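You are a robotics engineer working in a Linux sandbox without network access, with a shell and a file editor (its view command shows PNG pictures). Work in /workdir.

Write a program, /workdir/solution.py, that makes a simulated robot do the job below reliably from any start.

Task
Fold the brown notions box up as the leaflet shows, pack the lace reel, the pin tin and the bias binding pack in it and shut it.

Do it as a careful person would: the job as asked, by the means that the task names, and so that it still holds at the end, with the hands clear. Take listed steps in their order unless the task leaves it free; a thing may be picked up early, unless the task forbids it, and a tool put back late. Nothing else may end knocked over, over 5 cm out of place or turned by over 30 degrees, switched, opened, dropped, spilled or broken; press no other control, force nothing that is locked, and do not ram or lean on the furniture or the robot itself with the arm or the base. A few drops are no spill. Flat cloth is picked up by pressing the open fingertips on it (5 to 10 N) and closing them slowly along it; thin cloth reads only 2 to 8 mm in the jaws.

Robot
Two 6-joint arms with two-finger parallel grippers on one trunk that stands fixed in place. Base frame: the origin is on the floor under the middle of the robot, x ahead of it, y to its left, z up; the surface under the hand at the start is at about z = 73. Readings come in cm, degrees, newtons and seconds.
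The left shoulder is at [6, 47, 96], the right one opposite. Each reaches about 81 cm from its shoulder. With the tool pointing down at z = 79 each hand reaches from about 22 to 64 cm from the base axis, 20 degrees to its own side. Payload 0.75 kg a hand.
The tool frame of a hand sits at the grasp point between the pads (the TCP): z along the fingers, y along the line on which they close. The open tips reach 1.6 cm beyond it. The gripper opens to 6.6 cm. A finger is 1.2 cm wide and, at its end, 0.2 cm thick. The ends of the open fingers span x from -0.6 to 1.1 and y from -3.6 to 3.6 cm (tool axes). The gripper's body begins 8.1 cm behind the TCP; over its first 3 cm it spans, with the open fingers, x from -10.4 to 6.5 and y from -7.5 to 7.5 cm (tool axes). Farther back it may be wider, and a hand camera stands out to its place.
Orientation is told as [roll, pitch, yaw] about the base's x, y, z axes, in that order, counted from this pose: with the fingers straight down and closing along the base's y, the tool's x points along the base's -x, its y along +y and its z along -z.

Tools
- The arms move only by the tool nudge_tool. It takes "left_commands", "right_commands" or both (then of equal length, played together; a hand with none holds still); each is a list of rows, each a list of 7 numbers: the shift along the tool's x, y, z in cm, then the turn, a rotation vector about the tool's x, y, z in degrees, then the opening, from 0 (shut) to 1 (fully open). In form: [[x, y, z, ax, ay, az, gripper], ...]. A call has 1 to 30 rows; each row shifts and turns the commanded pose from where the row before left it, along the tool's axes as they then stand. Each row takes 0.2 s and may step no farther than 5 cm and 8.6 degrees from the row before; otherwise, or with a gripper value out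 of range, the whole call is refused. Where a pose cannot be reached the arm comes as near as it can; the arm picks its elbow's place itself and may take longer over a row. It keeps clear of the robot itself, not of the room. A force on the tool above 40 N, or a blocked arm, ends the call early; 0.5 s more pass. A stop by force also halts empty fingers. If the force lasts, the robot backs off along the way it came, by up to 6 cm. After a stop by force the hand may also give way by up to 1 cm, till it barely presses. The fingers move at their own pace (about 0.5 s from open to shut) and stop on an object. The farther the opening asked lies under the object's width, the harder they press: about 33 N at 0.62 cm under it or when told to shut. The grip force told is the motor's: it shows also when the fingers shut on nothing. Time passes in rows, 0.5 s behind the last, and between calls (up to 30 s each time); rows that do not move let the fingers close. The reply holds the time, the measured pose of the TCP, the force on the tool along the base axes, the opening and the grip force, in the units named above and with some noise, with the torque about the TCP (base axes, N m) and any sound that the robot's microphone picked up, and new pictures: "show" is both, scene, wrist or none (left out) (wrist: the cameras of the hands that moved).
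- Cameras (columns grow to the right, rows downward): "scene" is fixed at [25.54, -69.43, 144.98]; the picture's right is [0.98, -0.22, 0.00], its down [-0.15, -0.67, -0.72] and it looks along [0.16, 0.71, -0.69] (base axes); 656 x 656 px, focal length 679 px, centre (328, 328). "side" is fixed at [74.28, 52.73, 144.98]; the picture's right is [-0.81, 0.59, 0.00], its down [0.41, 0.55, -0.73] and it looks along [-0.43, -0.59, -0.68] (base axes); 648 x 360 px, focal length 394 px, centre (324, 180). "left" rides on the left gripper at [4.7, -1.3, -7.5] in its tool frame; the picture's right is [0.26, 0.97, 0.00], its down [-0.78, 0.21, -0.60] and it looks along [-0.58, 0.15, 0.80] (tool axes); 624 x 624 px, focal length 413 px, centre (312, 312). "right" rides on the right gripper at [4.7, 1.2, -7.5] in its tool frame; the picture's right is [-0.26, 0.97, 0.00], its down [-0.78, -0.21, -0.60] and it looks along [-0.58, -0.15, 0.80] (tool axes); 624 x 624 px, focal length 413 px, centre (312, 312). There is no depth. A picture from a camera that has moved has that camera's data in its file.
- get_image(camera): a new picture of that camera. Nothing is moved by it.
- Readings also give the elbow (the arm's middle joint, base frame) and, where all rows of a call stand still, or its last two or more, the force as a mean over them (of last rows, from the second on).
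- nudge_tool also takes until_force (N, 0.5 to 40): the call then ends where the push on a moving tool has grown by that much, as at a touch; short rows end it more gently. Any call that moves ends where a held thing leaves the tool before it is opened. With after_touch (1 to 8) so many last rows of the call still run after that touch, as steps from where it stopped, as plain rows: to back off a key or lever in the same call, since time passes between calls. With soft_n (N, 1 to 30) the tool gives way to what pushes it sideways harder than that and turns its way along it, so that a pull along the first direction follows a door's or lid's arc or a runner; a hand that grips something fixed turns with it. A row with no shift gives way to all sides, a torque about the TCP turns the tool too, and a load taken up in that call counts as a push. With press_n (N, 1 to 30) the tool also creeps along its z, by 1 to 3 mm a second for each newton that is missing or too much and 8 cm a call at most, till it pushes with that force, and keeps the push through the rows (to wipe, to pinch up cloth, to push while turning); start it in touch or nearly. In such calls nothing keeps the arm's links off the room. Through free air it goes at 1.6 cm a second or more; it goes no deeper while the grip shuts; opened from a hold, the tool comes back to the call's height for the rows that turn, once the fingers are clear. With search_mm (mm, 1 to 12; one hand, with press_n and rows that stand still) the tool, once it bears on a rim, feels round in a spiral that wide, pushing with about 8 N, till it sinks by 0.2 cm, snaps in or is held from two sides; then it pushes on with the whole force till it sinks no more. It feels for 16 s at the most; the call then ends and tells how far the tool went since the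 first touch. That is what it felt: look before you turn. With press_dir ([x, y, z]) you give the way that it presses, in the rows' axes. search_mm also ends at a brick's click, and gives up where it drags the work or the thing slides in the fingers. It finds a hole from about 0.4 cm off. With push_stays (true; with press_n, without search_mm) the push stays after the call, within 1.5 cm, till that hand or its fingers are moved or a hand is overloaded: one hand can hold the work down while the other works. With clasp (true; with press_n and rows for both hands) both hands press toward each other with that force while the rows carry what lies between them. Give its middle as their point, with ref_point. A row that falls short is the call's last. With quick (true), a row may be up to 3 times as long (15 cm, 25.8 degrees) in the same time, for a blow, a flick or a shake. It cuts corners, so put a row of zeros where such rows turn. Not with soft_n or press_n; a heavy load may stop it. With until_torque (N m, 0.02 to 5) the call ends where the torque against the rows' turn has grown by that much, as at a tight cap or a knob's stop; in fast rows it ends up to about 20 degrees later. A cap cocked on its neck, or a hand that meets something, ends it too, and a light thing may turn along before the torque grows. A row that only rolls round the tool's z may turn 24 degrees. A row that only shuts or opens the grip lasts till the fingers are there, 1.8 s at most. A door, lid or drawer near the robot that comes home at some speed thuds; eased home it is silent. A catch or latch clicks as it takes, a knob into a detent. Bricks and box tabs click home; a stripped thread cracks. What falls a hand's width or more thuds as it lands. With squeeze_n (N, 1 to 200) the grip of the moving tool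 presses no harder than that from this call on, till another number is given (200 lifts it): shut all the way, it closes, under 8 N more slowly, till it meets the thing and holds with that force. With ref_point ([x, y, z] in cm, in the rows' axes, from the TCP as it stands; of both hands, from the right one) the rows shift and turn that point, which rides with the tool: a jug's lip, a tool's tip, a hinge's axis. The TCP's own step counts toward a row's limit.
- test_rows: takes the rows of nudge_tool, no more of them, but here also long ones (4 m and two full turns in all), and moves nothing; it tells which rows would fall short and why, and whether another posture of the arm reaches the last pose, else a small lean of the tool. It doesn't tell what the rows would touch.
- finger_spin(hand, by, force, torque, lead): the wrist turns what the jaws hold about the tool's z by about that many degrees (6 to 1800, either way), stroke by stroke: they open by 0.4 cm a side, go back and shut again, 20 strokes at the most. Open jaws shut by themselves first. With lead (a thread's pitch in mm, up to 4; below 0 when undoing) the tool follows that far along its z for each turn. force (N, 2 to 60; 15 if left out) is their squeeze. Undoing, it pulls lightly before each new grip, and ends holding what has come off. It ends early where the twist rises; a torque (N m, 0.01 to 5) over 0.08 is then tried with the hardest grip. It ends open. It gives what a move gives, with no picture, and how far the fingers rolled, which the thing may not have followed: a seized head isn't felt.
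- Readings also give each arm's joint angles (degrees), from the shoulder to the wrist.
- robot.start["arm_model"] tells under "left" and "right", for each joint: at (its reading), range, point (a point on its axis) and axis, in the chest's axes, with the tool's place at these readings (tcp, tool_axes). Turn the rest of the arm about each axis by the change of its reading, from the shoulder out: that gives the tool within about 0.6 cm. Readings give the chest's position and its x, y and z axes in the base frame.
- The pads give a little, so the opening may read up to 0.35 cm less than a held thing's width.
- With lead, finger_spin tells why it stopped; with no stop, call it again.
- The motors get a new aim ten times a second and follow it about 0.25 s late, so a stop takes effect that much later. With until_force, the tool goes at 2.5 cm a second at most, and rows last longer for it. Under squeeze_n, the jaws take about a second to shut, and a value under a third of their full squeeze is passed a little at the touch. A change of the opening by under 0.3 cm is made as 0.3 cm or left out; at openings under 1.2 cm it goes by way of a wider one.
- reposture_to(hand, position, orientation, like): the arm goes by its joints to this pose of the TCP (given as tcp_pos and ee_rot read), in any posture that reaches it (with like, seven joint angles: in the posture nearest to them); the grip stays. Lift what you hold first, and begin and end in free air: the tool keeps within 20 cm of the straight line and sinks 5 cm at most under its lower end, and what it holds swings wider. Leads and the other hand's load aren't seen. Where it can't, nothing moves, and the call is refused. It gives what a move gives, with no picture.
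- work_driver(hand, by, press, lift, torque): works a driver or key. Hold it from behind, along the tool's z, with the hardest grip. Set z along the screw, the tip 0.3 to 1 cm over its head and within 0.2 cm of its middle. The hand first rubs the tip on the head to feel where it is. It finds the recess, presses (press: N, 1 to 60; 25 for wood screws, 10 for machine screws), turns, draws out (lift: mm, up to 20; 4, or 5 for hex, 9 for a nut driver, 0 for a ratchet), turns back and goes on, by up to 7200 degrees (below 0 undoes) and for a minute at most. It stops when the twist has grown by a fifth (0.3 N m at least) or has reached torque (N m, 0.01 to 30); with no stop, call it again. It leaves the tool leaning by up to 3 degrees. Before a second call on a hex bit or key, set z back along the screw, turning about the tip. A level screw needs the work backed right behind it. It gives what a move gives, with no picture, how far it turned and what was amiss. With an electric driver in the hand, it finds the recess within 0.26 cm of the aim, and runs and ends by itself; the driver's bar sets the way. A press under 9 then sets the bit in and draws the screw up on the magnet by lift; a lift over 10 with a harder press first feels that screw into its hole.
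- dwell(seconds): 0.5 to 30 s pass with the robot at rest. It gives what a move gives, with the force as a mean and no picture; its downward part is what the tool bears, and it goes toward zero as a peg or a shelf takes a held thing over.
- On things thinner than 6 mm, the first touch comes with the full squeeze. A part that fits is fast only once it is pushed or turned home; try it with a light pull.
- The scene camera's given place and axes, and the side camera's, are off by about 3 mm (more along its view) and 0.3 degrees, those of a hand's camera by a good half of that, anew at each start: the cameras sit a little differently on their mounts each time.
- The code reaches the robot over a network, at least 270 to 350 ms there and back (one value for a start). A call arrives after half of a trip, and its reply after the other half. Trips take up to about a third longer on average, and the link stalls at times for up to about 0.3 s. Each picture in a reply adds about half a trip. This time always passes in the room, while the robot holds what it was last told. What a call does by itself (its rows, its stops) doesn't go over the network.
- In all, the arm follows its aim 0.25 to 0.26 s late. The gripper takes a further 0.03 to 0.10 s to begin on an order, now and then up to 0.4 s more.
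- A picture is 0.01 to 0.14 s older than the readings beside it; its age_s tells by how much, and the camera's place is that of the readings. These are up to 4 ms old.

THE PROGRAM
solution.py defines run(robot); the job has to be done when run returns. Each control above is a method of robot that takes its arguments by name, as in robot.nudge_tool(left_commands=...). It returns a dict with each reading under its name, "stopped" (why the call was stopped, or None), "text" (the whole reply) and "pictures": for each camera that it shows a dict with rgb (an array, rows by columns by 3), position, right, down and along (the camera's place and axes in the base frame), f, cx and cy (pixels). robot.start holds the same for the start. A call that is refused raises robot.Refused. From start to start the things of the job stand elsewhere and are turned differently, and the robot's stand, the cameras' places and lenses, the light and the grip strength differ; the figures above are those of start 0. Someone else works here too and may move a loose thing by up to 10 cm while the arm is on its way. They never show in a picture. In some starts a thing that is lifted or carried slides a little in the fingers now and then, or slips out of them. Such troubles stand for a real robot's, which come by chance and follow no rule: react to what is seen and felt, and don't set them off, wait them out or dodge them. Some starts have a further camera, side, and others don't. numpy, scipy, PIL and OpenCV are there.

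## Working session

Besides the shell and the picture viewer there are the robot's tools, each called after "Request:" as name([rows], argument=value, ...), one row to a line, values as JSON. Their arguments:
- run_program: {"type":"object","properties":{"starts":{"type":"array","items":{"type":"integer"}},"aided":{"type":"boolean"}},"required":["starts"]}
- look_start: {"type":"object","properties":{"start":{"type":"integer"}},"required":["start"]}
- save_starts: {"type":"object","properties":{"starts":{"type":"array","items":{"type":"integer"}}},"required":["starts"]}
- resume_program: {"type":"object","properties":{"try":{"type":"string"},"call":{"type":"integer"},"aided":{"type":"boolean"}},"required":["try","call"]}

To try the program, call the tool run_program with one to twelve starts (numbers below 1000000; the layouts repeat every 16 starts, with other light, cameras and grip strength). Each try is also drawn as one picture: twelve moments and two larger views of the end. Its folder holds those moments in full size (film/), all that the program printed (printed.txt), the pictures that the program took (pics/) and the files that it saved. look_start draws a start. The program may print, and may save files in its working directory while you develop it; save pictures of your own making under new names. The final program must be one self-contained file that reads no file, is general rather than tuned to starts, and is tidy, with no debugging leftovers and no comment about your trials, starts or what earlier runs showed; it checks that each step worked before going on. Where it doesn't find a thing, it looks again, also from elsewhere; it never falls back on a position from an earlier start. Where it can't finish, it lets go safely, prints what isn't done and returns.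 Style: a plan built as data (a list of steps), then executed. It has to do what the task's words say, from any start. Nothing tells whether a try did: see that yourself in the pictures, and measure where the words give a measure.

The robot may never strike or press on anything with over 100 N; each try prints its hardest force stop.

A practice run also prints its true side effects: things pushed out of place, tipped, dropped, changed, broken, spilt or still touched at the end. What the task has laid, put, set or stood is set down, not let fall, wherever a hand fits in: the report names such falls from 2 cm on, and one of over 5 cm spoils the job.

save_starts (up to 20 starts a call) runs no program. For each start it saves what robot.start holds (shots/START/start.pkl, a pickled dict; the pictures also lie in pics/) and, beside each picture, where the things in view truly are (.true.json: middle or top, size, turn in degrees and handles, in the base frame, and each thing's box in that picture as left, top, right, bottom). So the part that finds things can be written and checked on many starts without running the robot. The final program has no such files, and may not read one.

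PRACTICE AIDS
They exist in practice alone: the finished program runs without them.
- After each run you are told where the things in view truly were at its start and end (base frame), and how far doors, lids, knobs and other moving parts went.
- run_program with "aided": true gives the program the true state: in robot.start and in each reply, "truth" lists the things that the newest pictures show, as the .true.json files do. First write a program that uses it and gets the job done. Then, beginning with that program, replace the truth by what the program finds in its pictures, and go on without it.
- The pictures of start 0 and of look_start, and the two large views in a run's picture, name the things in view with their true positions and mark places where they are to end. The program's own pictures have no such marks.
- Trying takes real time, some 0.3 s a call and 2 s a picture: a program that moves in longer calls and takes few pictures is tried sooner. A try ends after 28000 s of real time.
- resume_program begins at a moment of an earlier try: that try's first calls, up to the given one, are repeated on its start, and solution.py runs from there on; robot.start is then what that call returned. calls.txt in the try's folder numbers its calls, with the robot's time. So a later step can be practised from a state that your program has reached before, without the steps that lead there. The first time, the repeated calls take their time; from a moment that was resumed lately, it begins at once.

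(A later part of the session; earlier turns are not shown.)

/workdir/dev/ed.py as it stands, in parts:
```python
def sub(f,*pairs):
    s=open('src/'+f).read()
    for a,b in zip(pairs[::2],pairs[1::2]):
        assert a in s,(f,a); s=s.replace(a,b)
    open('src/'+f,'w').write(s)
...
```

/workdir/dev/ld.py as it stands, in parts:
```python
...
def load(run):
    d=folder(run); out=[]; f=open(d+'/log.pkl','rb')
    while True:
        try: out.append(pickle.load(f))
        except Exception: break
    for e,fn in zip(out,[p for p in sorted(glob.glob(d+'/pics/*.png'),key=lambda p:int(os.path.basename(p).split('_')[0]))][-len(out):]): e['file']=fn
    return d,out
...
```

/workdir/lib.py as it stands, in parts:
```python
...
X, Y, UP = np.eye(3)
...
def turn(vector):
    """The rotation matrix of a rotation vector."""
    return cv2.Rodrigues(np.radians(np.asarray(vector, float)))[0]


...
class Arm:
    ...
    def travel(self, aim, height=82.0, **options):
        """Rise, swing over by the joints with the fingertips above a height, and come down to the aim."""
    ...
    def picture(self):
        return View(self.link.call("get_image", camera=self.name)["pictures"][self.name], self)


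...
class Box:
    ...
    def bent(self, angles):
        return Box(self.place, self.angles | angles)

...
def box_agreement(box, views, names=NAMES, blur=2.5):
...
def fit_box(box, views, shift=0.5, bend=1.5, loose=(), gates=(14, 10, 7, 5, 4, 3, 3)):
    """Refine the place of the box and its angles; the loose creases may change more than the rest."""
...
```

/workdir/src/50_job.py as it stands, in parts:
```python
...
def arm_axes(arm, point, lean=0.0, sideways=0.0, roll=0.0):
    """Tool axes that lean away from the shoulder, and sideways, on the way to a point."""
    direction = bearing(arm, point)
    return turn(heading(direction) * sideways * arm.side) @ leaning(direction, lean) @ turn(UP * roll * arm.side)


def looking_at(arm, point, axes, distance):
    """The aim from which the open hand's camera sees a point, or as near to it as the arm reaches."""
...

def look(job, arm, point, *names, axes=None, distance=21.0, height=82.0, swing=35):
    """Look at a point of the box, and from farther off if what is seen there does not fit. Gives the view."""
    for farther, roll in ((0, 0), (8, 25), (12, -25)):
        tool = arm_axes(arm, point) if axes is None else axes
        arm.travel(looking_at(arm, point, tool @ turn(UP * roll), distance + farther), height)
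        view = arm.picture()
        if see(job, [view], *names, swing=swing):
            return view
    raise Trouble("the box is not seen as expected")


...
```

```bash
cd /workdir && grep -n "roll\|lock" runs/111_start6/trace.txt | cut -c1-200 | tail -50; tail -30 runs/111_start6/printed.txt | cut -c1-220
```

```text
1:243 roll the inner r rows=6 pn= tip=[ 38.48 -15.47  78.05] off=[-0.11 -0.15 -4.94] rot=[-0.6  0.4 -0. ] F=[ 0.  0. -7.] w=6.59 g=0.0  
2:245 roll the inner r rows=2 pn= tip=[ 38.48 -15.39  82.85] off=[-0.12 -0.08 -0.15] rot=[-0.2  0.2  0.1] F=[-1. -0. -8.] w=6.59 g=0.1  
3:246 roll the inner r rows=6 pn= tip=[35.75 -9.38 82.89] off=[ -1.93 -16.99   3.77] rot=[-45.4  20.9 -26.1] F=[-7. -6.  2.] w=6.59 g=0.0  
4:247 roll the inner r rows=6 pn= tip=[34.29 -2.55 82.82] off=[ -3.17 -10.49   3.5 ] rot=[-33.6  19.1  -9.7] F=[-6. -7.  3.] w=6.59 g=0.1  
5:248 roll the inner r rows=6 pn= tip=[34.84  4.09 82.8 ] off=[-2.56 -4.18  3.13] rot=[-15.9  11.3   0.1] F=[-7. -7.  4.] w=6.59 g=0.0  
6:249 roll the inner r rows=6 pn= tip=[37.45  8.32 79.85] off=[-0.11 -0.15 -0.18] rot=[-0.4  0.1 -0.2] F=[-6. -6.  5.] w=6.59 g=0.1  
7:251 roll the inner r rows=6 pn= tip=[37.44  8.54 77.98] off=[-0.11  0.06  0.23] rot=[0.3 0.1 0.2] F=[-5. -6. 15.] w=5.02 g=0.1  
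8:253 roll the inner r rows=5 pn= tip=[37.43  8.54 77.69] off=[-0.12  0.06 -0.05] rot=[ 0.4  0.3 -0.1] F=[-5. -7. 23.] w=4.46 g=0.1  
9:255 roll the inner l rows=2 pn= tip=[28.11 21.84 86.2 ] off=[-0.17  0.09  0.06] rot=[-0.3  0.   0.2] F=[ 1. -3. -1.] w=6.55 g=0.1  
10:257 roll the inner l rows=6 pn= tip=[31.15 23.74 83.88] off=[-11.01  -3.67   2.86] rot=[27.7  2.2 -1. ] F=[-6.  4. -0.] w=6.55 g=0.0  
11:258 roll the inner l rows=6 pn= tip=[37.4  25.   83.91] off=[-4.68 -1.94  2.75] rot=[ 9.7  5.  -2.1] F=[-8.  3.  1.] w=6.55 g=0.1  
12:259 roll the inner l rows=4 pn= tip=[42.21 26.86 81.43] off=[-0.02  0.16  0.14] rot=[ 0.1 -0.4 -0.1] F=[1. 0. 3.] w=6.55 g=0.1  
13:260 roll the inner l rows=6 pn= tip=[42.13 23.91 78.43] off=[-0.26  1.04 -0.02] rot=[2.1 0.4 0. ] F=[-8.  2.  4.] w=6.55 g=0.1  
14:262 roll the inner l rows=1 pn= tip=[42.2  22.9  78.48] off=[-0.19  0.07 -0.01] rot=[ 0.3  0.1 -0.2] F=[-7.  2.  3.] w=6.54 g=0.1  
15:264 roll the inner l rows=6 pn= tip=[42.22 19.47 78.13] off=[-0.44  3.06 -0.55] rot=[-20.3  -0.9  -0.4] F=[-7.  2.  5.] w=5.64 g=0.1  
16:266 roll the inner l rows=6 pn= tip=[42.37 17.77 78.35] off=[-0.3   1.23 -0.14] rot=[-11.9  -0.1   0.2] F=[-1.  3. -6.] w=4.85 g=1.2  
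17:268 roll the inner l rows=5 pn= tip=[42.44 16.84 78.13] off=[-0.21  0.06 -0.12] rot=[0.1 0.3 0. ] F=[-1.  3. -5.] w=4.85 g=1.0  
18:270 roll the inner l rows=6 pn= tip=[42.42 16.36 77.42] off=[-0.27  0.36  1.11] rot=[-20.9  -0.8  -0.1] F=[-8.  6.  5.] w=4.5 g=0.2  
19:272 roll the inner l rows=6 pn= tip=[42.4  16.42 76.28] off=[-0.27 -0.15  0.08] rot=[ 0.   0.  -0.3] F=[-6.  7.  6.] w=3.91 g=1.0  
20:274 roll the inner l rows=3 pn= tip=[42.41 16.39 76.26] off=[-0.26 -0.18  0.05] rot=[ 0.   0.  -0.4] F=[-6.  6.  6.] w=3.93 g=0.9  
21:276 roll the inner l rows=6 pn= tip=[42.67 16.83 75.65] off=[ 0.02 -0.4   0.7 ] rot=[-0.2 -0.5 -0.6] F=[ 0.  2. 11.] w=2.81 g=4.2  
22:278 roll the inner l rows=1 pn= tip=[42.61 16.96 75.17] off=[-0.04 -0.26  0.21] rot=[-0.3 -0.3 -0.6] F=[ 4. -3.  1.] w=2.43 g=1.6 stopped in row 1 (left hand): the held t 
23:280 roll the inner r rows=2 pn= tip=[37.54  8.54 77.58] off=[-0.01  0.06 -0.16] rot=[ 0.2  0.8 -0.3] F=[-3. -4. 14.] w=4.54 g=0.1  
24:282 roll the inner l rows=6 pn= tip=[42.83 17.3  75.14] off=[ 0.21 -0.74  0.29] rot=[-0.6 -0.7 -0.9] F=[ 11. -11.  -2.] w=0.87 g=9.8  
25:284 roll the inner l rows=4 pn= tip=[42.8  17.34 75.15] off=[ 0.18 -0.71  0.3 ] rot=[-0.6 -0.7 -0.9] F=[ 9. -9. -2.] w=0.87 g=10.5  
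26:286 lock the tabs r rows=6 pn= tip=[37.78  8.72 83.06] off=[0.23 0.24 1.04] rot=[ 0.6 -0.8  0.2] F=[ 8.  9. -9.] w=4.81 g=0.2  
27:287 lock the tabs r rows=0 pn= tip=[37.59  8.49 81.95] off=[ 0.04  0.02 -0.05] rot=[-0.1 -0.1  0.1] F=[2. 2. 3.] w=4.81 g=0.0  
28:288 lock the tabs r rows=5 pn= tip=[31.04 -1.58 83.88] off=[ 0.06 -0.05 -0.1 ] rot=[-0.5  0.1  0.3] F=[ 6.  5. -7.] w=4.81 g=0.1  
29:289 lock the tabs l rows=6 pn= tip=[43.85 12.9  75.7 ] off=[ 0.33 -0.18  0.85] rot=[-0.7 -0.8 -0. ] F=[-10.   8.   2.] w=0.87 g=10.1  
30:291 lock the tabs l rows=2 pn= tip=[43.65 13.04 75.19] off=[ 0.14 -0.05  0.34] rot=[-0.1 -0.2  0.1] F=[-7.  7.  3.] w=0.87 g=10.5  
31:293 lock the tabs r rows=6 pn= tip=[31.78  4.4  83.8 ] off=[-0.41 -4.27  0.03] rot=[  1.8 -11.4  12.4] F=[-6. -7.  3.] w=6.59 g=0.2  
32:294 lock the tabs r rows=5 pn= tip=[32.17  8.53 83.6 ] off=[-0.16 -0.1  -0.1 ] rot=[-0.1  0.3 -0.1] F=[-4. -7.  4.] w=6.59 g=0.0  
33:296 lock the tabs r rows=6 pn= tip=[32.58 13.57 82.74] off=[-0.14 -1.33  3.74] rot=[-0.4 -0.  -0.1] F=[-4. -9.  5.] w=0.0 g=21.8  
34:297 lock the tabs r rows=5 pn= tip=[32.47 14.89 78.85] off=[-0.24 -0.02 -0.15] rot=[-0.1  0.1  0.2] F=[-3. -8.  5.] w=0.0 g=21.2  
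35:299 lock the tabs l rows=4 pn= tip=[43.68 13.01 75.18] off=[ 0.17 -0.09  0.33] rot=[-0.1 -0.1  0.1] F=[-4.  4.  3.] w=0.87 g=10.2  
36:301 lock the tabs r rows=4 pn= tip=[32.53 15.   78.77] off=[-0.17  0.09  0.16] rot=[0.2 0.4 0.2] F=[-4. -7. 19.] w=0.0 g=20.7  
37:303 lock the tabs r rows=4 pn= tip=[32.54 15.1  78.75] off=[-0.17  0.18  0.14] rot=[0.4 0.6 0.1] F=[ -7. -11.  26.] w=0.0 g=20.6  
38:305 lock the tabs r rows=4 pn= tip=[32.55 15.06 78.61] off=[-0.16  0.14  0.  ] rot=[0.3 0.7 0.1] F=[ -7. -11.  32.] w=0.0 g=20.7  click, click
39:307 lock the tabs l rows=5 pn= tip=[43.71 12.98 75.15] off=[ 0.2  -0.12  0.3 ] rot=[-0.1 -0.2 -0. ] F=[ 1.  0. -2.] w=2.49 g=0.0  
40:309 lock the tabs r rows=6 pn= tip=[32.61 14.94 80.78] off=[-0.11  8.04 -3.91] rot=[-0.3  0.1  0.3] F=[ 5. 10. -9.] w=0.0 g=21.1  
41:311 lock the tabs r rows=6 pn= tip=[32.86  6.91 84.57] off=[ 0.14  0.01 -0.12] rot=[-0.3 -0.   0. ] F=[ 7. 11. -7.] w=0.0 g=21.2  
42:312 lock the tabs l rows=6 pn= tip=[43.82 12.89 79.76] off=[ 0.3  -0.19 -1.09] rot=[-0.7 -0.8 -0. ] F=[-1.  2. -6.] w=2.98 g=0.1  
43:314 lock the tabs l rows=1 pn= tip=[43.76 12.96 81.55] off=[ 0.25 -0.13  0.7 ] rot=[-0.5 -0.6 -0. ] F=[ 0.  1. -5.] w=2.98 g=0.1  
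44:315 lock the tabs l rows=2 pn= tip=[43.72 13.03 82.76] off=[ 0.21 -0.06  0.76] rot=[-0.5 -0.6  0. ] F=[ 1. -1. -6.] w=2.98 g=0.1  
45:316 lock the tabs l rows=0 pn= tip=[43.52 13.02 82.14] off=[ 0.01 -0.07  0.14] rot=[-0.1 -0.2 -0. ] F=[ 2. -1.  4.] w=2.98 g=0.1  
46:317 lock the tabs l rows=6 pn= tip=[37.42 12.98 85.1 ] off=[ 2.09 -0.42 -0.96] rot=[-0.   0.  12.3] F=[  9. -11.  -4.] w=6.59 g=0.0  
47:318 lock the tabs l rows=2 pn= tip=[35.35 13.2  85.98] off=[ 0.02 -0.19 -0.08] rot=[-0.2  0.1  0.1] F=[  9. -11.  -3.] w=6.59 g=0.0  
  250 FW=35.5 WT=33.9 IW=25.1 RF=79.8 LF=78.8 RS=77.4 LS=78.1 RB=82.9 LB=82.6 37.4 11.5 73.2  r [-3.2  2.9  6.7][3.4 2.9 6.7] F=[-6. -6.  5.] g=0
  252 FW=35.5 WT=33.9 IW=25.1 RF=79.8 LF=78.8 RS=82.7 LS=81.6 RB=84.5 LB=84.5 37.4 11.5 73.1  r [-2.4  2.7  4.8][2.6 2.7 4.8] F=[-5. -6. 15.] g=0
  254 FW=34.6 WT=33.9 IW=25.1 RF=80.3 LF=78.9 RS=86.2 LS=85.2 RB=84.5 LB=84.1 37.4 11.6 73.1  r [-2.1  2.7  4.5][2.3 2.7 4.6] F=[-5. -7. 23.] g=0
  261 FW=41.3 WT=34.1 IW=30.3 RF=82.4 LF=81.2 RS=86.4 LS=85.3 RB=84.8 LB=84.2 37.4 11.6 73.1  l [ -5.3 -10.    7.4][ -5.3 -15.    3.2] F=[-8.  2.  4.] g=0
  263 FW=46.5 WT=36.1 IW=31.9 RF=83.6 LF=82.6 RS=86.4 LS=85.4 RB=84.8 LB=84.2 37.4 11.6 73.1  l [-5.3 -9.   7.5][ -5.3 -13.9   3.2] F=[-7.  2.  3.] g=0
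  265 FW=57.9 WT=41.6 IW=36.7 RF=85.5 LF=84.9 RS=86.5 LS=85.5 RB=84.9 LB=84.2 37.4 11.6 73.1  l [-5.2 -6.6  7.4][-5.2 -9.4  2.5] F=[-7.  2.  5.] g=0
  267 FW=77.1 WT=37.7 IW=34.4 RF=88.1 LF=87.9 RS=86.6 LS=85.6 RB=84.9 LB=84.3 37.5 11.6 73.1  l [-5.3 -4.8  7.1][-5.2 -7.8  3.3] F=[-1.  3. -6.] g=1
  269 FW=86.4 WT=40.5 IW=34.7 RF=89.2 LF=89.1 RS=86.6 LS=85.7 RB=84.9 LB=84.3 37.5 11.6 73.1  l [-5.3 -3.5  6.5][-5.3 -7.2  3.4] F=[-1.  3. -5.] g=1
  271 FW=90.2 WT=50.5 IW=44.0 RF=91.2 LF=92.2 RS=86.7 LS=85.8 RB=84.9 LB=84.3 37.5 11.6 73.1  l [-5.2 -2.8  5.1][-5.2 -7.   3.5] F=[-8.  6.  5.] g=0
  273 FW=90.6 WT=62.5 IW=61.3 RF=92.9 LF=94.0 RS=86.9 LS=86.2 RB=84.8 LB=84.2 37.5 11.6 73.1  l [-5.2 -3.   3.1][-5.2 -6.9  3.1] F=[-6.  7.  6.] g=1
  275 FW=90.6 WT=62.6 IW=61.2 RF=92.9 LF=94.0 RS=86.9 LS=86.3 RB=84.9 LB=84.1 37.5 11.6 73.1  l [-5.2 -3.   3.1][-5.2 -6.9  3.1] F=[-6.  6.  6.] g=1
  277 FW=90.6 WT=65.6 IW=78.1 RF=92.9 LF=92.9 RS=87.2 LS=87.1 RB=85.3 LB=85.1 37.5 11.5 73.1  l [-5.5 -4.   2.5][-5.5 -6.8  2.5] F=[ 0.  2. 11.] g=4
  279 FW=88.2 WT=62.8 IW=91.8 RF=89.4 LF=89.4 RS=87.1 LS=87.1 RB=86.5 LB=87.5 37.6 11.4 73.1  l [-5.4 -4.3  2. ][-5.5 -6.7  2. ] F=[ 4. -3.  1.] g=2
  281 FW=88.1 WT=62.8 IW=91.7 RF=89.5 LF=89.5 RS=88.4 LS=88.7 RB=85.4 LB=86.5 37.6 11.4 73.1  r [-2.3  2.7  4.4][2.2 2.7 4.5] F=[-3. -4. 14.] g=0
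  283 FW=90.1 WT=67.2 IW=112.7 RF=89.7 LF=89.7 RS=88.9 LS=89.3 RB=87.0 LB=89.8 37.7 11.1 73.1  l [-5.7 -5.4  2. ][-5.7 -6.3  2. ] F=[ 11. -11.  -2.] g=10
  285 FW=90.1 WT=67.2 IW=112.7 RF=89.7 LF=89.7 RS=88.9 LS=89.2 RB=86.9 LB=89.6 37.7 11.2 73.1  l [-5.7 -5.4  2. ][-5.7 -6.3  2. ] F=[ 9. -9. -2.] g=10
242:roll the inner wall over #285 t=560 [ 37.4  11.2 182.5] [-0.3  0.   1.5] LS=89/89 RS=89/89 LF=89/90 RF=89/90 LB=82/90! RB=82/87! FW=90/90 WT=70/67 IW=110/113
  290 FW=90.2 WT=66.4 IW=113.4 RF=89.7 LF=89.7 RS=88.7 LS=89.0 RB=82.9 LB=82.7 38.8 6.8 73.6  l [-5.9 -6.   2.6][-5.9 -6.8  2.5] F=[-10.   8.   2.] g=10
  292 FW=90.2 WT=66.4 IW=113.5 RF=89.7 LF=89.7 RS=88.7 LS=89.0 RB=82.9 LB=82.7 38.6 6.9 73.2  l [-5.6 -6.1  2. ][-5.6 -7.   2. ] F=[-7.  7.  3.] g=10
  298 FW=90.2 WT=66.4 IW=113.5 RF=89.7 LF=89.7 RS=88.7 LS=89.0 RB=82.9 LB=82.7 38.6 6.9 73.2  r [ 6.1 -8.2  5.7] F=[-3. -8.  5.] g=21
  300 FW=90.2 WT=66.4 IW=113.5 RF=89.7 LF=89.7 RS=88.7 LS=89.0 RB=82.9 LB=82.7 38.6 6.9 73.2  l [-5.1 -5.8  2. ][-5.1 -6.7  2. ] F=[-4.  4.  3.] g=10
  302 FW=90.1 WT=67.0 IW=112.9 RF=89.7 LF=89.7 RS=88.7 LS=89.0 RB=82.9 LB=82.7 38.6 6.9 73.2  r [ 6.  -8.3  5.6] F=[-4. -7. 19.] g=21
  304 FW=90.0 WT=68.6 IW=111.4 RF=89.6 LF=89.6 RS=88.7 LS=89.0 RB=82.9 LB=82.7 38.6 6.9 73.3  r [ 6.  -8.4  5.6] F=[ -7. -11.  26.] g=21
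   #305 heard: click, click
  306 FW=89.6 WT=80.3 IW=100.1 RF=89.6 LF=89.6 RS=88.8 LS=89.0 RB=82.9 LB=82.7 38.6 7.0 73.2  r [ 6.  -8.3  5.5] F=[ -7. -11.  32.] g=21
  308 FW=89.4 WT=82.7 IW=96.4 RF=89.6 LF=89.6 RS=88.8 LS=89.0 RB=82.9 LB=82.7 38.6 7.0 73.2  l [-5.2 -5.   2. ][-5.2 -7.5  2. ] F=[ 1.  0. -2.] g=0
  310 FW=89.4 WT=83.0 IW=96.1 RF=89.6 LF=89.6 RS=88.8 LS=88.9 RB=82.9 LB=82.7 38.6 7.0 73.2  r [ 5.9 -8.2  7.6] F=[ 5. 10. -9.] g=21
  313 FW=89.4 WT=83.0 IW=96.1 RF=89.6 LF=89.6 RS=88.8 LS=88.9 RB=82.9 LB=82.7 38.6 7.0 73.2  l [-5.3 -4.7  6.6][-5.3 -7.7  6.6] F=[-1.  2. -6.] g=0
285:lock the tabs #319 t=602 [ 38.5   6.6 179.5] [-0.1 -0.4 -0.5] WT=90/83! IW=89/96!
stop at 319
```

```bash
cd /workdir && cat src/30_vision.py
```

```text
# ---------------------------------------------------------------------------------- pictures

Camera = namedtuple("Camera", "position axes")
Edges = namedtuple("Edges", "index side pixel normal weight")
DIRECTIONS = 16
FINGER_HULL = [(x, y, TIP - depth) for depth, low, high, back in ((0, -0.5, 0.85, 0.3), (6.7, -2.9, 2.9, 3.0))
               for x in (low, high) for y in (-0.1, back)]


class View:
    """A picture with its camera. For a hand camera the pose follows the arm's calibration."""

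    def __init__(self, picture, arm=None):
        self.rgb = np.asarray(picture["rgb"])
        self.focal = picture["f"]
        self.centre = np.array([picture["cx"], picture["cy"]]) - 0.5
        axes = np.column_stack([picture["right"], picture["down"], picture["along"]])
        self.given = Camera(np.array(picture["position"], float), Rotation.from_matrix(axes).as_matrix())
        self.arm = arm
        if arm:
            self.joints, self.width = arm.joints(), arm.width
            self.tool = arm.forward(self.joints)

    def mount(self, shift):
        """A hand camera in the tool's frame."""
        position, axes = self.tool
        return Camera(axes.T @ (self.given.position - position) + shift, axes.T @ self.given.axes)

    def camera(self, errors=None):
        if not self.arm:
            return self.given
        errors = self.arm.errors if errors is None else errors
        position, axes = self.arm.forward(self.joints + errors[:6])
        mount, turned = self.mount(self.arm.camera_shift), axes @ turn(errors[6:])
        return Camera(position + TIP * axes[:, 2] + turned @ (mount.position - TIP * UP), turned @ mount.axes)

    @cached_property
    def fingers(self):
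        """The part of the picture that the hand's own fingers cover."""
        mask = np.zeros(self.rgb.shape[:2], np.uint8)
        for side in (-1, 1) if self.arm else ():
            corners = (np.array(FINGER_HULL) + [0, self.width / 2, 0]) * [1, side, 1]
            pixels = self.project(corners, self.mount(self.arm.camera_shift))
            cv2.fillConvexPoly(mask, cv2.convexHull(np.int32(pixels)), 1)
        return cv2.dilate(mask, np.ones((9, 9), np.uint8))

    def project(self, points, camera):
        local = (points - camera.position) @ camera.axes
        return local[..., :2] / np.maximum(local[..., 2:], 0.3) * self.focal + self.centre

    def cells(self, pixels):
        """The rows and columns of pixels."""
        height, width = self.rgb.shape[:2]
        column = np.clip(np.rint(pixels[..., 0]), 0, width - 1).astype(int)
        row = np.clip(np.rint(pixels[..., 1]), 0, height - 1).astype(int)
        return row, column

    def shows(self, cells):
        """Which cells lie in the picture and clear of the fingers."""
        (row, column), (height, width) = cells, self.rgb.shape[:2]
        return (column > 3) & (row > 3) & (column < width - 4) & (row < height - 4) & (self.fingers[cells] == 0)

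    @cached_property
    def colours(self):
        """Masks for the colours of the table, the card and the three goods."""
        r, g, b = np.moveaxis(cv2.GaussianBlur(self.rgb.astype(np.float32), (0, 0), 1.0), 2, 0)
        table = (g - r > 0.06 * (g + r) + 1) & (g > 0.72 * b)
        glare = np.minimum(np.minimum(r, g), b) > 215
        return {"table": table,
                "card": ((r - b > 0.05 * (r + b) + 2) & (g > 0.62 * r) & (g > b)) | (glare & ~table),
                "red": (r > 1.35 * g + 8) & (r > 1.2 * b) & (b > 0.75 * g),
                "purple": (b > 1.2 * g + 6) & (r > 1.03 * g),
                "pale": ~table & (np.minimum(np.minimum(r, g), b) > 0.7 * np.maximum(r, b)) & (r > 85)}

    @cached_property
    def contours(self):
        """Edge pixels with their normals, each once for either sense."""
        image = cv2.GaussianBlur(np.sqrt(self.rgb.astype(np.float32)) * 16, (0, 0), 1.1)
        dx, dy = cv2.Sobel(image, cv2.CV_32F, 1, 0), cv2.Sobel(image, cv2.CV_32F, 0, 1)
        strongest = np.argmax(dx * dx + dy * dy, 2)[..., None]
        dx, dy = (np.take_along_axis(d, strongest, 2)[..., 0] for d in (dx, dy))
        found = cv2.Canny(dx.astype(np.int16), dy.astype(np.int16), 18, 36, L2gradient=True)
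        row, column = np.nonzero(found)
        normal = np.c_[dx[row, column], dy[row, column]]
        normal /= np.linalg.norm(normal, axis=1)[:, None]
        return np.tile(np.c_[column, row], (2, 1)).astype(float), np.vstack([normal, -normal])

    def outlines(self, mask):
        """The edges that have the given mask on their inner side."""
        pixel, normal = self.contours
        keep = mask[self.cells(pixel - 3 * normal)] & self.shows(self.cells(pixel))
        return Outlines(pixel[keep], normal[keep], mask.shape)

    @cached_property
    def card(self):
        return self.outlines(self.colours["card"])

    @cached_property
    def things(self):
        return self.outlines(~self.colours["table"])

    @cached_property
    def dark(self):
        """The edges that are darker on their inner side."""
        (pixel, normal), light = self.contours, cv2.GaussianBlur(self.rgb, (0, 0), 1.0).max(2).astype(int)
        keep = light[self.cells(pixel - 3 * normal)] + 8 < light[self.cells(pixel + 3 * normal)]
        return Outlines(pixel[keep], normal[keep], light.shape)

    def sample(self, colour, points):
        """Which points in the room show this colour, and which of them are in view at all."""
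        cells = self.cells(self.project(points, self.camera()))
        shown = self.shows(cells)
        return self.colours[colour][cells] & shown, shown


class Outlines:
    """Directed edges of a picture, ready to be searched."""

    def __init__(self, pixel, normal, shape):
        self.pixel, self.normal, self.shape = pixel, normal, shape

    @staticmethod
    def direction(normal):
        return atan(normal[..., 1], normal[..., 0]) * DIRECTIONS / 360

    @cached_property
    def distances(self):
        """For each direction, how far every pixel is from an edge that faces this way."""
        maps = []
        for number in range(DIRECTIONS):
            near = np.abs(wrap((self.direction(self.normal) - number) * 360 / DIRECTIONS)) < 22
            blank = np.ones(self.shape, np.uint8)
            blank[tuple(self.pixel[near].astype(int).T[::-1])] = 0
            maps.append(cv2.distanceTransform(blank, cv2.DIST_L2, 3).clip(0, 250).astype(np.uint8))
        return np.array(maps)

    def distance(self, cells, normal):
        return self.distances[(np.rint(self.direction(normal)).astype(int) % DIRECTIONS, *cells)].astype(np.float32)

    def nearest(self, pixel, normal, gate):
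        """The edge pixels that match the given ones, and which of those have a match."""
        if not len(self.pixel) or not len(pixel):
            return pixel, np.zeros(len(pixel), bool)
        scale = 2 * gate
        tree = cKDTree(np.c_[self.pixel, scale * self.normal])
        distance, index = tree.query(np.c_[pixel, scale * normal], distance_upper_bound=1.2 * gate)
        return self.pixel[np.minimum(index, len(self.pixel) - 1)], np.isfinite(distance)


# ---------------------------------------------------------------------------------- seeing the box

def panel_frames(box):
    frames = [box.frame(name) for name in PANELS]
    return np.array([axes for axes, _ in frames]), np.array([origin for _, origin in frames])


def edge_points(box, index, side):
    """Where edge samples are in the room, on the panel's inner (side 1) or outer (side -1) face."""
    axes, origin = (part[EDGE_PANEL[index]] for part in panel_frames(box))
    return origin + np.einsum("nij,nj->ni", axes, EDGE_POINT[index] + SKIN * side[:, None] * UP)


def hidden(box, points, owner, eye):
    """Which points lie behind another panel, seen from the eye."""
    covered = np.zeros(len(points), bool)
    for number, (name, panel) in enumerate(PANELS.items()):
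        axes, origin = box.frame(name)
        start, ends = (eye - origin) @ axes, (points - origin) @ axes
        through = np.nonzero((ends[:, 2] * np.sign(start[2]) < -0.05) & (owner != number) & ~covered)[0]
        hit = start[:2] + (ends[through, :2] - start[:2]) * (start[2] / (start[2] - ends[through, 2:]))
        sides = np.roll(panel.outline, -1, 0) - panel.outline
        offset = hit[:, None] - panel.outline
        covered[through] = (sides[:, 0] * offset[..., 1] - sides[:, 1] * offset[..., 0] > 0).all(1)
    return covered


def box_edges(box, view, camera, crop=True):
    """The edges of the box that a view should show."""
    folded = np.array([abs(angle) > 40 for angle in box.angles.values()])
    index = np.nonzero((EDGE_CREASE == 0) | folded[EDGE_CREASE])[0]
    axes = panel_frames(box)[0][EDGE_PANEL[index]]
    face, outward = axes[:, :, 2], np.einsum("nij,nj->ni", axes, EDGE_NORMAL[index])
    sight = camera.position - edge_points(box, index, np.zeros(len(index)))
    sight /= np.linalg.norm(sight, axis=1)[:, None]
    facing, free = (sight * face).sum(1), EDGE_CREASE[index] == 0
    side = np.where(facing > 0, 1.0, -1.0)
    rim = free & ((sight * outward).sum(1) > 0.45)
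    index, side, face, outward = (np.concatenate([a, b[rim]]) for a, b in (
        (index, index), (side, -side), (face, face), (outward, outward)))
    weight = np.r_[np.where(free & ~rim, 1.0, 0.4), np.ones(rim.sum())]
    points = edge_points(box, index, side)
    pixel = view.project(points, camera)
    tangent = view.project(points + 0.05 * np.cross(face, outward), camera) - pixel
    length = np.linalg.norm(tangent, axis=1) + 1e-9
    away = view.project(points + 0.05 * (outward + 0.3 * side[:, None] * face), camera) - pixel
    away[:len(rim)] = (view.project(points + 0.05 * outward, camera) - pixel)[:len(rim)]
    normal = tangent[:, ::-1] * [1, -1] / length[:, None]
    normal *= np.where((normal * away).sum(1) < 0, -1, 1)[:, None]
    keep = ~hidden(box, points, EDGE_PANEL[index], camera.position)
    if crop:
        keep &= view.shows(view.cells(pixel)) & (length > 0.06)
    return Edges(index[keep], side[keep], pixel[keep], normal[keep], weight[keep])


def agreement(view, pixel, normal, weight, blur):
    """How well model edges lie on the card's edges in a view: the gain and the weight that counted."""
    cells, inner = view.cells(pixel), view.cells(pixel - 4 * normal)
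    counted = weight * view.shows(cells) * (view.colours["card"][inner] | view.colours["table"][inner])
    return (counted * np.exp(-0.5 * (view.card.distance(cells, normal) / blur) ** 2)).sum(-1), counted.sum(-1)


def box_agreement(box, views, names=NAMES, blur=2.5):
    total = np.zeros(2)
    for view in views:
        edges = box_edges(box, view, view.camera())
        chosen = np.isin(EDGE_PANEL[edges.index], [NAMES.index(name) for name in names])
        total += agreement(view, edges.pixel[chosen], edges.normal[chosen], edges.weight[chosen], blur)
    return total


def search_place(box, views, places, blur):
    """The best of many places for the box as it is folded. The blur is in cm."""
    score = np.zeros(len(places))
    for view in views:
        camera = view.camera()
        edges = box_edges(box, view, camera, crop=False)
        chosen = np.nonzero(edges.weight == 1)[0]
        chosen = chosen[::len(chosen) // 110 + 1]
        index, side = edges.index[chosen], edges.side[chosen]
        home = box.moved((0, 0, 0))
        points = edge_points(home, index, side)
        outward = np.einsum("nij,nj->ni", panel_frames(home)[0][EDGE_PANEL[index]], EDGE_NORMAL[index])
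        tangent = np.cross(panel_frames(home)[0][EDGE_PANEL[index], :, 2] * side[:, None], outward)
        scale = view.focal / np.linalg.norm(box.point("floor", 0, 0) - camera.position)
        for yaw in np.unique(places[:, 2]):
            rows = np.nonzero(places[:, 2] == yaw)[0]
            spot = points @ turn(UP * yaw).T + (places[rows] * [1, 1, 0])[:, None]
            pixel = view.project(spot, camera)
            step = view.project(spot + 0.05 * tangent @ turn(UP * yaw).T, camera) - pixel
            normal = step[..., ::-1] * [-1, 1] / (np.linalg.norm(step, axis=-1, keepdims=True) + 1e-9)
            gain, counted = agreement(view, pixel, normal, 1.0, blur * scale)
            score[rows] += gain - 0.4 * counted
    return box.moved(places[np.argmax(score)])


def register(views, state, spread, gates, first=0.0):
    """Fit parameters so that the box's edges meet those of the views.

    state maps the parameters to the box and the views' cameras; spread says how far from zero each
    is expected to be. The gates are the pixel distances within which edges are paired, round by round.
    """
    values = np.zeros(len(spread)) + first
    for gate in gates:
        box, cameras = state(values)
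        pairs = []
        for view, camera in zip(views, cameras):
            edges = box_edges(box, view, camera)
            target, paired = view.card.nearest(edges.pixel, edges.normal, gate)
            pairs.append(Edges(*(part[paired] for part in edges._replace(pixel=target))))

        def misfit(trial):
            box, cameras = state(trial)
            return np.concatenate([
                ((view.project(edge_points(box, pair.index, pair.side), camera) - pair.pixel) * pair.normal).sum(1)
                for view, camera, pair in zip(views, cameras, pairs)])

        error = misfit(values)
        slope = np.array([misfit(values + 0.01 * step) - error for step in np.diag(spread)]).T / 0.01
        weight = np.concatenate([pair.weight for pair in pairs]) / (1 + (3 * error / gate) ** 2) / (1 + gate)
        curvature = slope.T @ (weight[:, None] * slope) + np.eye(len(spread))
        values -= spread * np.linalg.solve(curvature, slope.T @ (weight * error) + values / spread)
    return values


def search_angle(box, views, name, low, high):
    """The box with the angle of one crease that suits the views best."""
    def score(angle):
        gain, counted = box_agreement(box.bent({name: angle}), views, blur=4.0)
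        return gain - 0.4 * counted - 0.02 * abs(angle - box[name])

    return box.bent({name: max(np.arange(low, high + 1, 3.0), key=score)})


def fit_box(box, views, shift=0.5, bend=1.5, loose=(), gates=(14, 10, 7, 5, 4, 3, 3)):
    """Refine the place of the box and its angles; the loose creases may change more than the rest."""
    cameras = [view.camera() for view in views]
    names = [name for name in NAMES[1:] if name in loose or box[name]] if bend else []

    def state(values):
        return Box(box.place + values[:3], box.angles | {
            name: box[name] + value for name, value in zip(names, values[3:])}), cameras

    spread = np.r_[shift, shift, 3 * shift, [8.0 if name in loose else bend for name in names]]
    return state(register(views, state, spread, gates))[0]


def find_blank(views):
    """Search the whole table for the flat blank."""
    places = grid(np.arange(28, 60, 1.5), np.arange(-30, 30, 1.5), np.arange(-90, 270, 6.0))
    box = search_place(Box((42, 0, 0)), views, places, 1.3)
    return fit_box(box, views, shift=2.0)
```

```bash
cd /workdir && sed -n 270,305p runs/111_start6/calls.txt | cut -c1-200; ls runs | tail -12; grep "roll the" runs/108_start11/trace.txt | tail -8 | cut -c1-200; grep "crease the wal\|fold the front\|fold the left \|fold the right" runs/108_start6/trace.txt | grep -o "w=.*" | sort | uniq -c | sort -k3 | awk '{print}' | tail -30
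```

```text
270 543.7 s nudge_tool
271 544.0 s get_image
272 546.6 s nudge_tool
273 546.9 s get_image
274 548.5 s nudge_tool
275 548.8 s get_image
276 550.9 s nudge_tool
277 551.2 s get_image
278 553.8 s nudge_tool
279 554.1 s get_image
280 555.4 s nudge_tool
281 555.7 s get_image
282 557.9 s nudge_tool
283 558.2 s get_image
284 559.9 s nudge_tool
285 560.2 s get_image
286 562.4 s nudge_tool
287 563.4 s reposture_to
288 565.2 s nudge_tool
289 567.2 s nudge_tool
290 567.5 s get_image
291 568.9 s nudge_tool
292 569.1 s get_image
293 571.3 s nudge_tool
294 573.1 s nudge_tool
295 573.4 s get_image
296 576.1 s nudge_tool
297 578.0 s nudge_tool
298 578.2 s get_image
299 580.0 s nudge_tool
300 580.3 s get_image
301 582.0 s nudge_tool
302 582.3 s get_image
303 584.1 s nudge_tool
304 584.4 s get_image
305 586.1 s nudge_tool
106_start5
107_start0
107_start11
107_start13
107_start6
108_start0
108_start11
108_start13
108_start6
109_start11
110_start0
111_start6
299 roll the inner r rows=3 pn= tip=[ 42.07 -18.56  78.01] off=[-0.07  0.3   0.08] rot=[-0.1 -0.1 -0.1] F=[ 1. -1. -6.] w=4.94 g=1.0  
300 roll the inner r rows=3 pn= tip=[ 42.04 -18.73  77.1 ] off=[-0.09  0.14  0.04] rot=[ 0.2 -0.   0.2] F=[-6. -5.  6.] w=4.9 g=0.1  
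301 roll the inner r rows=2 pn= tip=[ 41.94 -18.56  77.66] off=[-0.18  0.31  0.15] rot=[ 0.1 -0.1  0.3] F=[ 4.  1. -4.] w=4.77 g=2.8  
302 roll the inner r rows=3 pn= tip=[ 42.07 -18.85  76.89] off=[-0.06  0.11  0.09] rot=[ 0.1 -0.1  0.2] F=[-7. -7.  6.] w=4.49 g=0.7  
303 roll the inner r rows=2 pn= tip=[ 42.06 -18.7   77.41] off=[-0.07  0.26  0.12] rot=[ 0.2 -0.   0.2] F=[ 2.  0. -6.] w=4.54 g=2.4  
304 roll the inner r rows=3 pn= tip=[ 42.07 -18.96  76.59] off=[-0.04  0.09  0.11] rot=[0.1 0.2 0.1] F=[-6. -6.  6.] w=4.26 g=1.1  
305 roll the inner r rows=7 pn= tip=[ 42.18 -19.82  75.39] off=[0.12 0.18 0.44] rot=[ 0.4 -0.4  0.3] F=[ 0. -2.  9.] w=2.46 g=3.7  
306 roll the inner r rows=10 pn= tip=[ 42.1  -20.56  74.81] off=[ 0.11  0.28 -0.04] rot=[ 0.2 -0.1  0.3] F=[7. 5. 4.] w=0.83 g=25.6  
      1 w=0.0 g=18.5  
      1 w=0.0 g=18.7  
      2 w=0.0 g=18.8  
      2 w=0.0 g=18.9  
      1 w=0.0 g=20.9  
      2 w=0.0 g=21.1  
      2 w=0.0 g=21.2  
      1 w=0.0 g=21.5  
      1 w=0.21 g=26.5  
      1 w=0.19 g=26.6  
      1 w=0.19 g=26.9  
      1 w=0.21 g=26.9  
      1 w=0.19 g=27.0  
      1 w=0.4 g=27.0  
      1 w=0.21 g=27.1  
      1 w=0.23 g=27.1  
      2 w=0.19 g=27.1  
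      1 w=0.19 g=27.2  
      1 w=0.42 g=27.4  
      1 w=0.21 g=27.5  
      1 w=5.57 g=3.0  
      1 w=4.86 g=4.2  
      1 w=5.91 g=4.6  
      1 w=5.59 g=6.5  
      1 w=5.04 g=6.8  
      1 w=0.25 g=7.7  
      1 w=5.49 g=8.0  
      1 w=0.3 g=8.6  
      1 w=6.0 g=9.9  
      1 w=6.33 g=9.9  
```

```bash
cd /workdir && ls runs/111_start6 | head -20; grep -n "squeeze_n" solution.py | cut -c1-170; grep -h "left the tool" -A3 runs/10[4-9]*/trace.txt | cut -c1-190 | head -40
```

```text
calls.txt
film
film.png
log.pkl
pics
printed.txt
solution.py
states.pkl
trace.txt
1296:    arm.go(*[aim.opened(0)] * 7, squeeze_n=10)
1507:    arm.press(20, *[crease.planted(roll, width, out, up, width - 0.5, 6)] * 4, squeeze_n=12)
1520:    arm.press(15, *[crease.planted(roll, OPEN - 0.6, out, up, OPEN - 1.2, 6)] * 4, squeeze_n=12)
1569:    arm.go(*map(closing, np.linspace(angle, 90 + roll, 9)), *[closing(90 + roll)] * 2, squeeze_n=30)
1577:    arm.go(*(crease.aim(crease.polar(90 + roll, crease.length - depth), roll) for roll in rolls), squeeze_n=200)
1640:    arm.go(*[holding(angles[0])] * 4, *map(holding, angles), holding(angles[-1]), spin=8.2, squeeze_n=200)
1704:           step=1, squeeze_n=200)
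1722:    arm.go(holding(first, 0.9, 3), *[holding(first, 0.9)] * 5, step=1.2, squeeze_n=200)
1761:           *[bearing_down(1, HOLD)] * 3, step=0.8, squeeze_n=200)
1807:           *[shutting()] * 6, squeeze_n=200)
1832:    arm.go(aim, *[aim.opened(3)] * 3, aim.opened(3).raised(6), squeeze_n=200)
1848:    holder.go(*[clamp] * 4, squeeze_n=11)
1862:        holder.go(clamp.opened(0), squeeze_n=200)
1884:        arm.go(*[aim] * 5, squeeze_n=200)
1962:           spin=8, squeeze_n=200)
1973:    arm.go(*(pinching(angle, -0.2) for angle in angles), *[pinching(180).opened(0)] * 3, squeeze_n=200)
1999:           *(holding(share, first + share * (96 - first)) for share in np.linspace(0, 1, 13)), holding(1, 96), spin=8, squeeze_n=200)
2218:                arm.go(*map(aim.opened, widths), aim.opened(widths[-1]).shifted(-3 * aim.axes[:, 2]), squeeze_n=200)
```

```bash
cd /workdir && grep -h "the held t" -A3 runs/10[4-9]*/trace.txt | cut -c1-190 | sed 's/rot=\[[^]]*\]//; s/off=\[[^]]*\]//' | head -60
```

```text
78 get the bias b l rows=17 pn= tip=[63.44 36.36 79.15]   F=[-6.  1. -0.] w=1.78 g=0.1 stopped in row 1 (left hand): the held t 
79 get the bias b r rows=2 pn= tip=[ 29.83 -33.    97.49]   F=[ 2.  1. -3.] w=6.55 g=0.1  
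80 get the bias b l rows=16 pn= tip=[62.52 36.85 80.72]   F=[16. -3. -4.] w=0.0 g=0.0  
81 get the bias b l rows=3 pn= tip=[61.97 37.03 83.61]   F=[16. -3. -4.] w=0.0 g=0.1  
```

```bash
cd /workdir && diff <(cut -c1-200 runs/111_start6/solution.py) <(cut -c1-200 solution.py) | head; python3 - <<'P'
import pickle
f=open('runs/111_start6/log.pkl','rb')
while True:
    try: d=pickle.load(f)
    except EOFError: break
    if d['n'] in (277,279,281,283,285,290,300): print(d['n'],{k:v for k,v in d['rd'].items() if 'left' in k and ('width' in k or 'grip' in k)}, [k for k in d['rd'] if 'left' not in k and 'right' not in k])
P
```

```text
277 {'left_width': 2.81, 'left_gripper_force': 4.2} ['stopped', 'time_s', 'chest position', 'chest axes', 'taken', 'arm_model']
279 {'left_width': 2.43, 'left_gripper_force': 1.6} ['stopped', 'time_s', 'chest position', 'chest axes', 'taken', 'arm_model']
281 {'left_width': 2.43, 'left_gripper_force': 1.3} ['stopped', 'time_s', 'chest position', 'chest axes', 'taken', 'arm_model']
283 {'left_width': 0.87, 'left_gripper_force': 9.8} ['stopped', 'time_s', 'chest position', 'chest axes', 'taken', 'arm_model']
285 {'left_width': 0.87, 'left_gripper_force': 10.5} ['stopped', 'time_s', 'chest position', 'chest axes', 'taken', 'arm_model']
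290 {'left_width': 0.87, 'left_gripper_force': 10.1} ['stopped', 'time_s', 'chest position', 'chest axes', 'taken', 'arm_model']
300 {'left_width': 0.87, 'left_gripper_force': 10.2} ['stopped', 'time_s', 'chest position', 'chest axes', 'taken', 'arm_model']
```

```bash
cd /workdir && cat dev/ed.py && python3 - <<'P'
from dev.ed import sub, cut
sub('src/50_job.py','''def look(job, arm, point, *names, axes=None, distance=21.0, height=82.0, swing=35):
    """Look at a point of the box, and from farther off if what is seen there does not fit. Gives the view."""
    for farther, roll in ((0, 0), (8, 25), (12, -25)):
        tool = arm_axes(arm, point) if axes is None else axes
        arm.travel(looking_at(arm, point, tool @ turn(UP * roll), distance + farther), height)
        view = arm.picture()
''','''def look(job, arm, point, *names, axes=None, distance=21.0, height=82.0, swing=35, guesses=()):
    """Look at a point of the box, and from farther off if what is seen there does not fit. Gives the view.
    Guesses are sets of angles for the named creases, where those may have ended in quite different ways."""
    for farther, roll in ((0, 0), (8, 25), (12, -25)):
        tool = arm_axes(arm, point) if axes is None else axes
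        arm.travel(looking_at(arm, point, tool @ turn(UP * roll), distance + farther), height)
        view = arm.picture()
        job.box = max((job.box.bent(dict(zip(names, angles))) for angles in guesses), default=job.box,
                      key=lambda box: box_agreement(fit_box(box, [view], bend=0), [view]) @ [1, -0.4])
''')
P
grep -n "inspect_shut" src/*.py
```

```text
def sub(f,*pairs):
    s=open('src/'+f).read()
    for a,b in zip(pairs[::2],pairs[1::2]):
        assert a in s,(f,a); s=s.replace(a,b)
    open('src/'+f,'w').write(s)
def cut(f,a,b,new):
    s=open('src/'+f).read(); i=s.index(a); j=s.index(b,i+1) if b else len(s); open('src/'+f,'w').write(s[:i]+new+s[j:])
src/85_shut.py:133:        inspect_shut(job)
src/85_shut.py:149:    inspect_shut(job)
src/85_shut.py:152:def inspect_shut(job):Traceback (most recent call last):
  File "<stdin>", line 2, in <module>
  File "/workdir/dev/ed.py", line 2, in sub
    s=open('src/'+f).read()
      ~~~~^^^^^^^^^^
FileNotFoundError: [Errno 2] No such file or directory: 'src/src/50_job.py'
```

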